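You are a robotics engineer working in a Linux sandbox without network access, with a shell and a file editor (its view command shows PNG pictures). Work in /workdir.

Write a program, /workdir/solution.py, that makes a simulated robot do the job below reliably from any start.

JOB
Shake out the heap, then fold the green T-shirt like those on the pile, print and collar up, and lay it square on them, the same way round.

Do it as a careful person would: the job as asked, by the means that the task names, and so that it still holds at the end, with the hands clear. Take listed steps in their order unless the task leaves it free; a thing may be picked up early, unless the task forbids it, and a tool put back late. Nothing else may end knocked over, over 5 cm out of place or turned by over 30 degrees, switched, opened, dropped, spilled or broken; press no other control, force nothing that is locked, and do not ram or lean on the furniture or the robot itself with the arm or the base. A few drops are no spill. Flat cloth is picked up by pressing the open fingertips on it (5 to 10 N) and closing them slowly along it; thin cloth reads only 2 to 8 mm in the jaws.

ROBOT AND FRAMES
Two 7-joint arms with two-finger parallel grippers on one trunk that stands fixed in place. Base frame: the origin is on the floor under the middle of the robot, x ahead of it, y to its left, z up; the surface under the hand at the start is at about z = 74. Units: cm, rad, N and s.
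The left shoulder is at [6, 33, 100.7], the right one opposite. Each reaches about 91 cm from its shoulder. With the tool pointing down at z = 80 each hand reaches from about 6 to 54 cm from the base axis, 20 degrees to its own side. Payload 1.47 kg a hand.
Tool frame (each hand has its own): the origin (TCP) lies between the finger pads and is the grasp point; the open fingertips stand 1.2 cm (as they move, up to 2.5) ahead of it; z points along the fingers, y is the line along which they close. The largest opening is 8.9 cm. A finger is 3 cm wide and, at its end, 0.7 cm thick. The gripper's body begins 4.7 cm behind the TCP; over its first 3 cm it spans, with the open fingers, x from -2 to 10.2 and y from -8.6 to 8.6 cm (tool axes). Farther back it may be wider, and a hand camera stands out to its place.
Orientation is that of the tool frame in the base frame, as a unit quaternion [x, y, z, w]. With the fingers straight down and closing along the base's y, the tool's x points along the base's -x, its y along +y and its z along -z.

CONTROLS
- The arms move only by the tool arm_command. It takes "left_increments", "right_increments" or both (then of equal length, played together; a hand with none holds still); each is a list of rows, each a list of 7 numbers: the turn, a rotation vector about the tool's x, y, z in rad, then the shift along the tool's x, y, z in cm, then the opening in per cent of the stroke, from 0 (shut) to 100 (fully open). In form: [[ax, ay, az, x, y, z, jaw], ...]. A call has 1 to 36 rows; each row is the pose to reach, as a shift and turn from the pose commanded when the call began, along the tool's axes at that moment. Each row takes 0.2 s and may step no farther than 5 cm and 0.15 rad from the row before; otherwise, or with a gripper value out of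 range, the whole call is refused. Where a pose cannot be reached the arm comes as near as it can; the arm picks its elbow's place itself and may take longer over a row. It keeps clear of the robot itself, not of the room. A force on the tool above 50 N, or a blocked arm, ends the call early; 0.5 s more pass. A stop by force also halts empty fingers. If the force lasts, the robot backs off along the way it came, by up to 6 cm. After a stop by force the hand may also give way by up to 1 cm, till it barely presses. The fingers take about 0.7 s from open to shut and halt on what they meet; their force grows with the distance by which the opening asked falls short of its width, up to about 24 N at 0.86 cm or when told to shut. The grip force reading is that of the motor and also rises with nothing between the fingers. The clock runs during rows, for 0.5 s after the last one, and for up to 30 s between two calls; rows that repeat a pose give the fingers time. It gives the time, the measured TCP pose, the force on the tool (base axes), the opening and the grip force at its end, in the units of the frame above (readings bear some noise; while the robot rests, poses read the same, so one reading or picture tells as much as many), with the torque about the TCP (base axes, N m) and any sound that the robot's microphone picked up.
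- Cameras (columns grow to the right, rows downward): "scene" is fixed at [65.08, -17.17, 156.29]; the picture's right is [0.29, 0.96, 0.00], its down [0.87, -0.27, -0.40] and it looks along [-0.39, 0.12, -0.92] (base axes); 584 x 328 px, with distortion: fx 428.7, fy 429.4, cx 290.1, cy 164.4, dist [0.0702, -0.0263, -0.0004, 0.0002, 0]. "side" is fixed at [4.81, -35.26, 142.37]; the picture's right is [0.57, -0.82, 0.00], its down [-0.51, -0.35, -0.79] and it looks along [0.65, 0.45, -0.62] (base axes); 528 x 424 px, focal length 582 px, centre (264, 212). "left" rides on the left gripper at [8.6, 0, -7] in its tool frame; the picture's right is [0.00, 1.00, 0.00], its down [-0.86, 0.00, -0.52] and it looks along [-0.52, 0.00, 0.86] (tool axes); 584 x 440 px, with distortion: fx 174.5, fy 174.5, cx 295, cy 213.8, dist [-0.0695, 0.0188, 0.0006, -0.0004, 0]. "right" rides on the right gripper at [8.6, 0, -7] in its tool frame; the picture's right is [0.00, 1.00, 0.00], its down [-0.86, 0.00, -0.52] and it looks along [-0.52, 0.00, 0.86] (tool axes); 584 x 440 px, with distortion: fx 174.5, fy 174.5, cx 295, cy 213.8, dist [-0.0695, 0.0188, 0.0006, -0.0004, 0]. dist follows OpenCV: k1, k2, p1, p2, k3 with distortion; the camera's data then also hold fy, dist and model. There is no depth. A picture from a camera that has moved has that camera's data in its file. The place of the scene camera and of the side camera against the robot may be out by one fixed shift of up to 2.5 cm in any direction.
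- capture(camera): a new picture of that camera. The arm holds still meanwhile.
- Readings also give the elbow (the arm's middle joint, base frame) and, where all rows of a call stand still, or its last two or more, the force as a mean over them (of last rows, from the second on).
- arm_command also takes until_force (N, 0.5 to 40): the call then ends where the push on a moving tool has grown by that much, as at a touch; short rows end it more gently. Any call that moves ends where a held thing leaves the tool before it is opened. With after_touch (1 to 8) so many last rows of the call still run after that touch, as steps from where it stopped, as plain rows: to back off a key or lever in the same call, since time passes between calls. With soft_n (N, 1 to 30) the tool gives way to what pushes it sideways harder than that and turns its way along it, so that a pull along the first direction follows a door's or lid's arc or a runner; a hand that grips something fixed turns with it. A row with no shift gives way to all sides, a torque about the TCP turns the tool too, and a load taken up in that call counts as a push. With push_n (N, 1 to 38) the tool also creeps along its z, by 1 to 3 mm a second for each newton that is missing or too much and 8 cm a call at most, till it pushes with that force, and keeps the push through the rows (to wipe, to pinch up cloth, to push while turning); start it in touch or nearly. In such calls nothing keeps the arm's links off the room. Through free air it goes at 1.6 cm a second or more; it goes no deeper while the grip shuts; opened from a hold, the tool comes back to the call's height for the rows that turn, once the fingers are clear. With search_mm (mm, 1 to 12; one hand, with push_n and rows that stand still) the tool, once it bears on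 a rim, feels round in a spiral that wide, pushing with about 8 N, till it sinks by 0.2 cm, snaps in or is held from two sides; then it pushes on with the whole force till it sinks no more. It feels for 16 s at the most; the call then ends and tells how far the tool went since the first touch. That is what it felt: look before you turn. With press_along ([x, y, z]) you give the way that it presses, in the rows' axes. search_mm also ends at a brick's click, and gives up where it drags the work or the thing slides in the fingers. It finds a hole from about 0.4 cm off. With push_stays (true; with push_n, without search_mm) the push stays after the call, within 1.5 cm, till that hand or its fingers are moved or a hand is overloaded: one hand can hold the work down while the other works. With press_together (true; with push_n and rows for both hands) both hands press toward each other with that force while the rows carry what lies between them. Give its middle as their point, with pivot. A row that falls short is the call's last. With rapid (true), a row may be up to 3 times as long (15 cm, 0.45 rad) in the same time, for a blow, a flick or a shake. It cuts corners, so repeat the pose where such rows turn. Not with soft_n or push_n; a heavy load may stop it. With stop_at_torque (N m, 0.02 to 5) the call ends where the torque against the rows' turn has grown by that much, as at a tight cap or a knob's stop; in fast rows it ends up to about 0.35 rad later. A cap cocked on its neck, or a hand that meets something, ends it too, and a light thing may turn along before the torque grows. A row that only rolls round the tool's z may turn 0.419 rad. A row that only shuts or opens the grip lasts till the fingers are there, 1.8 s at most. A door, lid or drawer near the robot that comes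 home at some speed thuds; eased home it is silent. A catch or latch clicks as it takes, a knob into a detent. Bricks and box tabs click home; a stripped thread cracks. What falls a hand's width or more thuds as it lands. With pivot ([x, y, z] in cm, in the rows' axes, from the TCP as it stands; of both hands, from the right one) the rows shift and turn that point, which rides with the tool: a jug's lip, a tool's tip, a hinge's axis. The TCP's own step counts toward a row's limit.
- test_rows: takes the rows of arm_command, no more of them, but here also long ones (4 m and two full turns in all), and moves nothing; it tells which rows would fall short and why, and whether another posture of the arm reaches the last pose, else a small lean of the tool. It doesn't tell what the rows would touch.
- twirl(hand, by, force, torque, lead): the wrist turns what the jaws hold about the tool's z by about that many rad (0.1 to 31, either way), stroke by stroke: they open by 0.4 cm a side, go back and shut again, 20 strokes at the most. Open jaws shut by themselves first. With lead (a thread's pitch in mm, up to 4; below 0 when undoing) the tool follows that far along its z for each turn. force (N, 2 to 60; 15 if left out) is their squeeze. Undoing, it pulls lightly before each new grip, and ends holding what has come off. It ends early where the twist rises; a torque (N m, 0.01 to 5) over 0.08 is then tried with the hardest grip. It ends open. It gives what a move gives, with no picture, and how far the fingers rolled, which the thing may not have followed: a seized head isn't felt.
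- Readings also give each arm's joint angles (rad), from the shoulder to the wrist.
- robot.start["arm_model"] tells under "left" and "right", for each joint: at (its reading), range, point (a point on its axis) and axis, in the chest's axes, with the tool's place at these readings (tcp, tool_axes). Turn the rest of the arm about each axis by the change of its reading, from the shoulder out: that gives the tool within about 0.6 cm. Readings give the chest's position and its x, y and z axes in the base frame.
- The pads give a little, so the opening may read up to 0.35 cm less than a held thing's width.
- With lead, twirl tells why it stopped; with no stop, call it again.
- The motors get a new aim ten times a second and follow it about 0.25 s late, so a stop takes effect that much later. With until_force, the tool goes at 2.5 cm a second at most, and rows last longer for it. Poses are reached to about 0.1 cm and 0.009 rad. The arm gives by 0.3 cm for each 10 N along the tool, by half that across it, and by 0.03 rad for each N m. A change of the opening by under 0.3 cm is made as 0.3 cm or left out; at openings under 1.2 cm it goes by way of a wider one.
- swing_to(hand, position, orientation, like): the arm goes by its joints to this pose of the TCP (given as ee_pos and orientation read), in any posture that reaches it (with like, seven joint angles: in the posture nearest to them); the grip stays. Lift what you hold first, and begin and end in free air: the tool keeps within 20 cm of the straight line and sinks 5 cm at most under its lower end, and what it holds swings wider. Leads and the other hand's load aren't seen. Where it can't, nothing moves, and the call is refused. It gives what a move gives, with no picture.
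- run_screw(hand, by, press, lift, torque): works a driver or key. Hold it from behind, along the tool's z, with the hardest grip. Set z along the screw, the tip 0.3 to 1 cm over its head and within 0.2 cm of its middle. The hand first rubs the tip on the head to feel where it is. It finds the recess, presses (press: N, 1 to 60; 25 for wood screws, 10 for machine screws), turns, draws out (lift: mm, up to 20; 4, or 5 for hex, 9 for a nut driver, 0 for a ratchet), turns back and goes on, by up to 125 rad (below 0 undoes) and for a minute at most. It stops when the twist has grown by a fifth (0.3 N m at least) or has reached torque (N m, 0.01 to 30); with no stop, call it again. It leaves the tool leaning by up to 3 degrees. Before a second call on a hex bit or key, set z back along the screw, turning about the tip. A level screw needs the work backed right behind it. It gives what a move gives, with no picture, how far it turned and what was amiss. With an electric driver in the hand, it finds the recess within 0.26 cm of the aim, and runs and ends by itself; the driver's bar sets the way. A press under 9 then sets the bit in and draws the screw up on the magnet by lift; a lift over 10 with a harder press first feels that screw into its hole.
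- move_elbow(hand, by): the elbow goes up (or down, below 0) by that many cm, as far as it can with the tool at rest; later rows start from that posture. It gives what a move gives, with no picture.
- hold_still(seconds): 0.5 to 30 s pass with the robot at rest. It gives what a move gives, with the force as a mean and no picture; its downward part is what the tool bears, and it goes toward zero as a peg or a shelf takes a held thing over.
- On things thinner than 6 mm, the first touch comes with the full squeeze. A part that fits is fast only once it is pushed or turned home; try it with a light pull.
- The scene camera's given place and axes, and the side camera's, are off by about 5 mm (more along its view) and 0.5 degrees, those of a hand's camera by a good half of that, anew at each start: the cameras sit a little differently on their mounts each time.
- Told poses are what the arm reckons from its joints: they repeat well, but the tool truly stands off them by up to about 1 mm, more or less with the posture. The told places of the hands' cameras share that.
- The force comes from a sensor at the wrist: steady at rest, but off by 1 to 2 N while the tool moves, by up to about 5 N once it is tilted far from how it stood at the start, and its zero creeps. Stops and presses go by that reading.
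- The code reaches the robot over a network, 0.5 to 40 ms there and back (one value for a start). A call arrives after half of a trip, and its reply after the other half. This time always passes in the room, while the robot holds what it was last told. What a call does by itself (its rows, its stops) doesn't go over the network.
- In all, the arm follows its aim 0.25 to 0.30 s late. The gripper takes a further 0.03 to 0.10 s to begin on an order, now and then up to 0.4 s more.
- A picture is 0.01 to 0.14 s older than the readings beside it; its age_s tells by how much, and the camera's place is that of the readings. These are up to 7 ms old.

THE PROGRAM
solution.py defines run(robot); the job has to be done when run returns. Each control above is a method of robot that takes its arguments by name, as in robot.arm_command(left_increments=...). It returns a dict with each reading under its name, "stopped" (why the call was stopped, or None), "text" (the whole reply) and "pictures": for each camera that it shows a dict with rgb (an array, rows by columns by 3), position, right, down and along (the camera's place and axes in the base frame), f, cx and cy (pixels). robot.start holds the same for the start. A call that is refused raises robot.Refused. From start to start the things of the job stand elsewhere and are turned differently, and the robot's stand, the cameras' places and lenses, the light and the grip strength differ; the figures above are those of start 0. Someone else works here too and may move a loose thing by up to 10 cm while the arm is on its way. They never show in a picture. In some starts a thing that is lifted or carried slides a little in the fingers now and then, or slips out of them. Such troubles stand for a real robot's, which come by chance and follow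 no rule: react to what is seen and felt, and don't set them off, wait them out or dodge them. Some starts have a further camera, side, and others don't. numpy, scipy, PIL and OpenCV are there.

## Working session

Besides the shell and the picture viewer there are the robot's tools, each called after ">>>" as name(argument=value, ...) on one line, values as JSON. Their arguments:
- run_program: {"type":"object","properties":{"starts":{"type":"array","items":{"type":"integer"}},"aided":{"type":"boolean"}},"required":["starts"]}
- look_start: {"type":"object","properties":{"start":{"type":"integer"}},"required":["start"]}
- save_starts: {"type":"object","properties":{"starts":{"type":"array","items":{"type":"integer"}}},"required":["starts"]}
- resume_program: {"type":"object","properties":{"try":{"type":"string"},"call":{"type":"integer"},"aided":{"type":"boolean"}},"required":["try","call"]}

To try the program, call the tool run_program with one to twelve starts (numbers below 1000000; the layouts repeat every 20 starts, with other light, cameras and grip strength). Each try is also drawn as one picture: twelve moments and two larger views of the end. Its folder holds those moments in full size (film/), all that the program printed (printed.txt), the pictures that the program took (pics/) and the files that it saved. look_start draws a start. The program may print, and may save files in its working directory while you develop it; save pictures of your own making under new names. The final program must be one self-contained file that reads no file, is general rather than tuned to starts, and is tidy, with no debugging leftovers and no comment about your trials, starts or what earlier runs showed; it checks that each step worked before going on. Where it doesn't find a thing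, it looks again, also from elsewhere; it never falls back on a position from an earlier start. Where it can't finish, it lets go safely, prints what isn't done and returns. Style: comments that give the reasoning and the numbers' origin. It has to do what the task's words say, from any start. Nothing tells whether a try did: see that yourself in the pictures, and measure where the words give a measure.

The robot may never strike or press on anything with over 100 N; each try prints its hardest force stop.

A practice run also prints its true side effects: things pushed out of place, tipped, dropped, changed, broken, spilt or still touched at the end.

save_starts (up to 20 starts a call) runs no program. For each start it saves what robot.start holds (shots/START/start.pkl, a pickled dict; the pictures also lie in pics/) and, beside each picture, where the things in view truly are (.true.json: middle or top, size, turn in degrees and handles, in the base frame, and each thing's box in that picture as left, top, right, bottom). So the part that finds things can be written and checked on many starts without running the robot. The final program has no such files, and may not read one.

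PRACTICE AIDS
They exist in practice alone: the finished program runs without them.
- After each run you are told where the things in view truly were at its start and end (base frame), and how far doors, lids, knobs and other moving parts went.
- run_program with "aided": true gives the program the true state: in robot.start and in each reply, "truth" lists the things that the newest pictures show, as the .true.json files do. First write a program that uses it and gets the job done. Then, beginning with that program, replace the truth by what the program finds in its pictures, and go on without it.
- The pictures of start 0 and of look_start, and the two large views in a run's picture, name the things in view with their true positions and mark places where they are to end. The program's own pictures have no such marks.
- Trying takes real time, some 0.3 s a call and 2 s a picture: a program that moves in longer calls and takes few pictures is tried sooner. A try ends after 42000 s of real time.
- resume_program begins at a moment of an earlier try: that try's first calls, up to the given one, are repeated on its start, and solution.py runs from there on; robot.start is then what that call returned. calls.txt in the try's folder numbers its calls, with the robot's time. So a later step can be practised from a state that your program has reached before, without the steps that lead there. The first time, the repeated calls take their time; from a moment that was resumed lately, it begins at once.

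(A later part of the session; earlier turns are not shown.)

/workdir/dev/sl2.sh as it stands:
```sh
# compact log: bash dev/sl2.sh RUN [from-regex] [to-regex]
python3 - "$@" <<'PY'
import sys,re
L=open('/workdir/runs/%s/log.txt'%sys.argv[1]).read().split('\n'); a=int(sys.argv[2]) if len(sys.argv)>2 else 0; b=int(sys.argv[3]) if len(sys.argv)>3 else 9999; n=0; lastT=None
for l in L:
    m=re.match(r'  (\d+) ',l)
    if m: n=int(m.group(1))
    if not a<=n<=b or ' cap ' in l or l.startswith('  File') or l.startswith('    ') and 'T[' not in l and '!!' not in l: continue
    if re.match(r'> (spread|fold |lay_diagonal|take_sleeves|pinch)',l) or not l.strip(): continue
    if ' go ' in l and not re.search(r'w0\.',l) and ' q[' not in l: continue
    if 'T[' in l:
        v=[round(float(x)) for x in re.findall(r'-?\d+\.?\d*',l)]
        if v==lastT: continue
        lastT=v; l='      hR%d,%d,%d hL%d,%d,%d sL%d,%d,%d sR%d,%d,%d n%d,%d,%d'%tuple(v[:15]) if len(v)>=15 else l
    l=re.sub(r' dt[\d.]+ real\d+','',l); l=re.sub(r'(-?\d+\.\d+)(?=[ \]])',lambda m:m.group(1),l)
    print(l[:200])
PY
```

View /workdir/view/t.jpg

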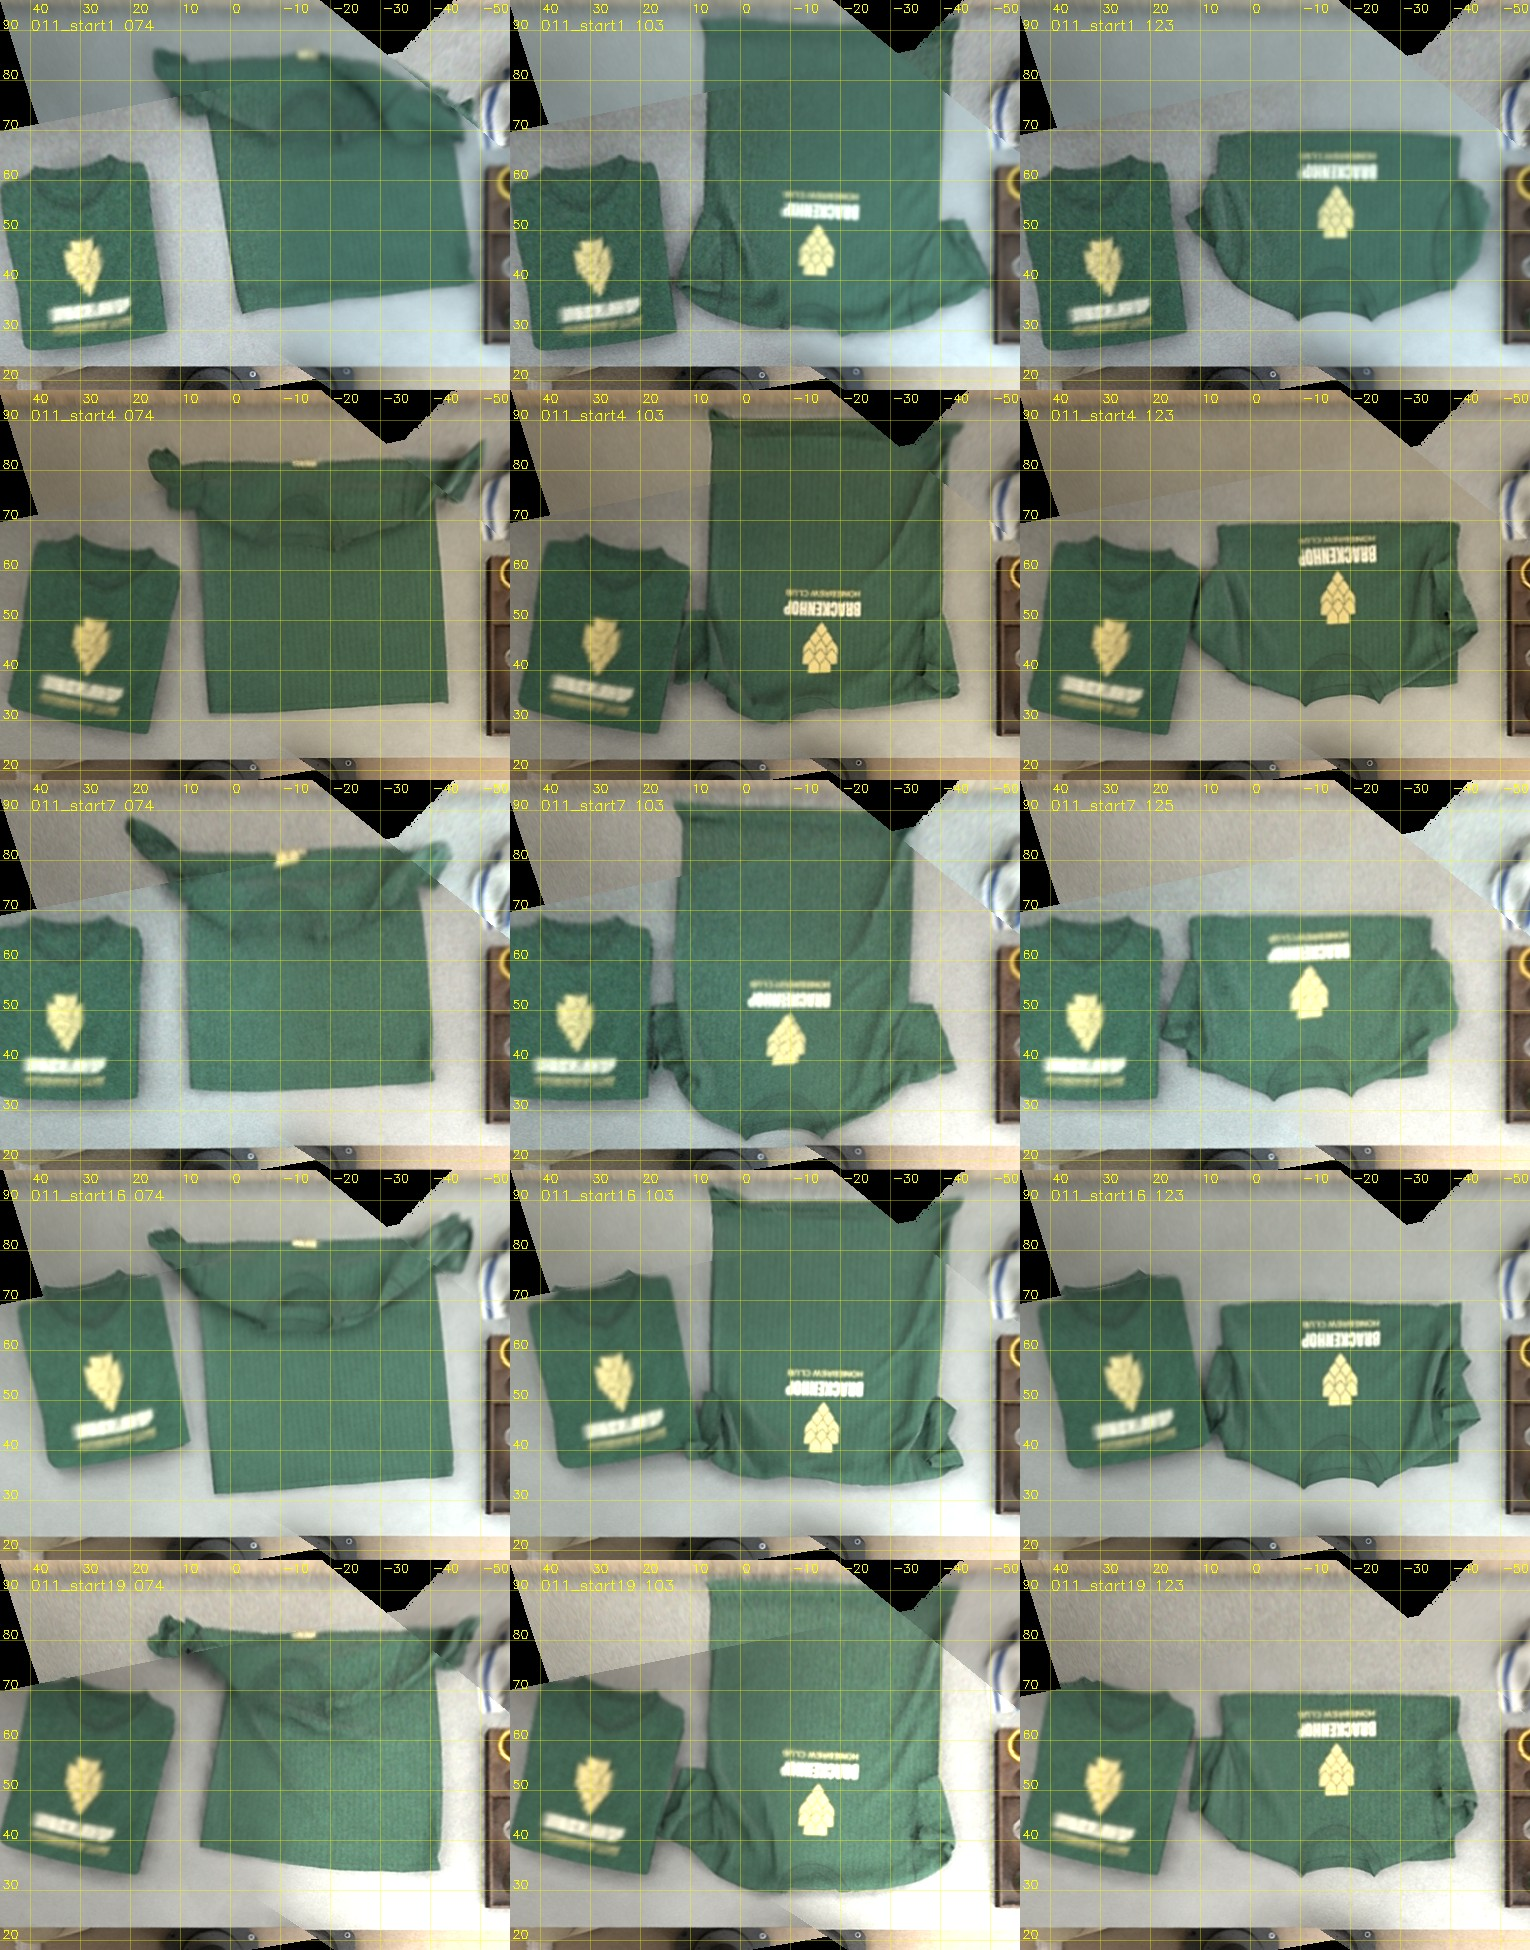

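```bash
cd /workdir/dev; for r in 16 4 7 1; do echo == $r; bash sl2.sh 011_start$r 80 100 | grep -A14 "> shake" | cut -c1-110; done
```

```text
== 16
== 4
== 7
== 1
```

```bash
cd /workdir/dev; for r in 16 4 7 1; do echo == $r; bash sl2.sh 011_start$r | grep -A12 "> shake" | cut -c1-110; done
```

```text
== 16
> shake_and_spread [43.9] 
  81 go 9 t60.9 l[44.4 4.1 143.5] F[0 0 -1] w0.35 r[44.5 -40.7 143.5] F[0 1 -1] w0.52
      hR45,-43,142 hL45,5,142 sL44,8,92 sR46,-42,89 n47,-18,78
  84 go 10 t64.5 l[43.9 4.4 148.1] F[-1 0 -1] w0.35 r[44.1 -40.5 148.0] F[0 1 -2] w0.49
      hR45,-43,146 hL45,5,146 sL48,8,96 sR47,-41,93 n46,-17,83
  87 go 10 t67.1 l[22.0 4.4 146.0] F[0 0 -1] w0.35 r[22.0 -40.5 146.0] F[0 1 -1] w0.49
      hR23,-43,144 hL22,5,144 sL24,7,94 sR22,-42,91 n21,-17,80
  90 go 9 t70.4 l[53.8 4.4 108.3] F[0 0 0] w0.32 r[54.1 -40.5 108.7] F[0 1 0] w0.49
      hR54,-43,106 hL54,6,107 sL25,11,77 sR26,-40,76 n31,-16,74
  93 go 8 t73.4 l[86.0 4.6 78.0] F[-1 0 0] w0.32 r[86.0 -40.4 78.0] F[0 1 0] w0.49
      hR87,-43,76 hL87,6,76 sL39,11,77 sR37,-39,76 n41,-16,74
      hR87,-42,75 hL89,5,77 sL39,11,77 sR37,-39,76 n41,-16,74
> take_middle [] 
== 4
> shake_and_spread [43.2] 
  81 go 9 t61.6 l[44.5 4.0 143.4] F[1 0 -2] w0.40 r[44.0 -40.3 143.7] F[0 0 -1] w0.36
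      hR45,-43,142 hL45,6,141 sL54,6,88 sR49,-44,88 n50,-16,78
  84 go 10 t64.3 l[44.0 4.0 147.9] F[1 1 -2] w0.40 r[44.0 -40.0 148.0] F[0 0 -1] w0.36
      hR45,-43,146 hL45,5,145 sL49,5,93 sR46,-42,92 n47,-16,83
  87 go 10 t66.9 l[22.0 4.1 146.2] F[0 0 -1] w0.40 r[22.0 -40.2 146.0] F[0 0 -1] w0.36
      hR23,-43,144 hL22,5,143 sL26,4,90 sR22,-44,90 n21,-16,81
  90 go 9 t70.1 l[54.0 3.9 108.7] F[0 -1 0] w0.40 r[53.9 -40.0 108.5] F[0 0 0] w0.36
      hR54,-42,106 hL54,7,107 sL23,8,75 sR23,-42,76 n29,-16,74
  93 go 8 t73.2 l[86.0 3.9 78.0] F[1 1 -1] w0.40 r[86.0 -40.0 78.1] F[0 0 0] w0.36
      hR87,-42,76 hL87,6,76 sL37,11,76 sR37,-38,77 n36,-14,74
      hR87,-42,75 hL90,5,77 sL37,11,76 sR37,-38,77 n36,-14,74
> take_middle [] 
== 7
> shake_and_spread [44.9] 
  81 go 9 t67.4 l[44.3 10.9 143.5] F[-2 -2 -1] w0.36 r[44.2 -34.8 143.7] F[0 0 0] w0.36
      hR45,-36,142 hL45,12,142 sL47,13,88 sR40,-32,89 n47,-11,78
  84 go 10 t70.7 l[44.0 10.9 148.1] F[-3 -2 -1] w0.36 r[43.9 -35.0 148.0] F[0 0 0] w0.36
      hR46,-36,146 hL45,12,146 sL46,12,93 sR43,-34,93 n46,-10,83
  87 go 10 t74.1 l[22.1 11.0 145.9] F[-1 -2 -1] w0.36 r[22.0 -34.9 146.1] F[0 0 0] w0.36
      hR23,-36,144 hL23,12,144 sL22,11,90 sR21,-34,90 n25,-11,80
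  90 go 9 t76.5 l[53.8 10.8 108.5] F[0 0 0] w0.32 r[54.0 -34.8 108.5] F[0 1 1] w0.32 q[-1.08 0.01 1.06 1.7 -0.
      hR54,-36,106 hL54,12,107 sL28,15,75 sR28,-36,75 n22,-10,63
  93 go 8 t79.4 l[86.1 10.9 78.0] F[-3 -1 0] w0.32 r[86.0 -35.2 78.0] F[0 0 0] w0.32
      hR87,-36,76 hL87,12,76 sL37,16,76 sR37,-41,75 n26,-9,74
      hR86,-36,75 hL87,12,76 sL37,16,76 sR37,-41,75 n26,-9,74
> take_middle [] 
== 1
> shake_and_spread [42.9] 
  81 go 9 t63.2 l[44.6 4.1 143.5] F[0 -1 0] w0.45 r[44.5 -39.6 143.6] F[0 0 0] w0.53
      hR45,-42,143 hL46,5,140 sL47,7,89 sR47,-42,89 n48,-16,79
  84 go 10 t66.0 l[44.1 4.3 147.8] F[1 -2 -1] w0.45 r[44.1 -39.5 147.9] F[-1 -1 0] w0.53
      hR45,-42,147 hL46,5,145 sL44,7,94 sR44,-40,94 n47,-16,83
  87 go 10 t68.6 l[21.8 4.3 146.1] F[1 -1 -1] w0.45 r[21.9 -39.5 146.0] F[0 0 0] w0.53
      hR22,-42,145 hL23,5,142 sL19,8,92 sR20,-42,92 n20,-16,81
  90 go 9 t71.8 l[54.0 4.1 108.6] F[0 0 -1] w0.45 r[54.1 -39.6 108.7] F[0 1 -1] w0.53
      hR54,-42,107 hL54,7,106 sL21,6,75 sR25,-43,76 n30,-16,74
  93 go 8 t75.2 l[86.1 4.3 77.8] F[0 -1 1] w0.45 r[86.1 -39.4 78.0] F[0 0 0] w0.53
      hR87,-42,77 hL88,6,75 sL38,7,76 sR39,-49,75 n32,-14,74
      hR88,-41,76 hL88,6,75 sL38,7,76 sR39,-49,75 n32,-14,74
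> take_middle [] 
```

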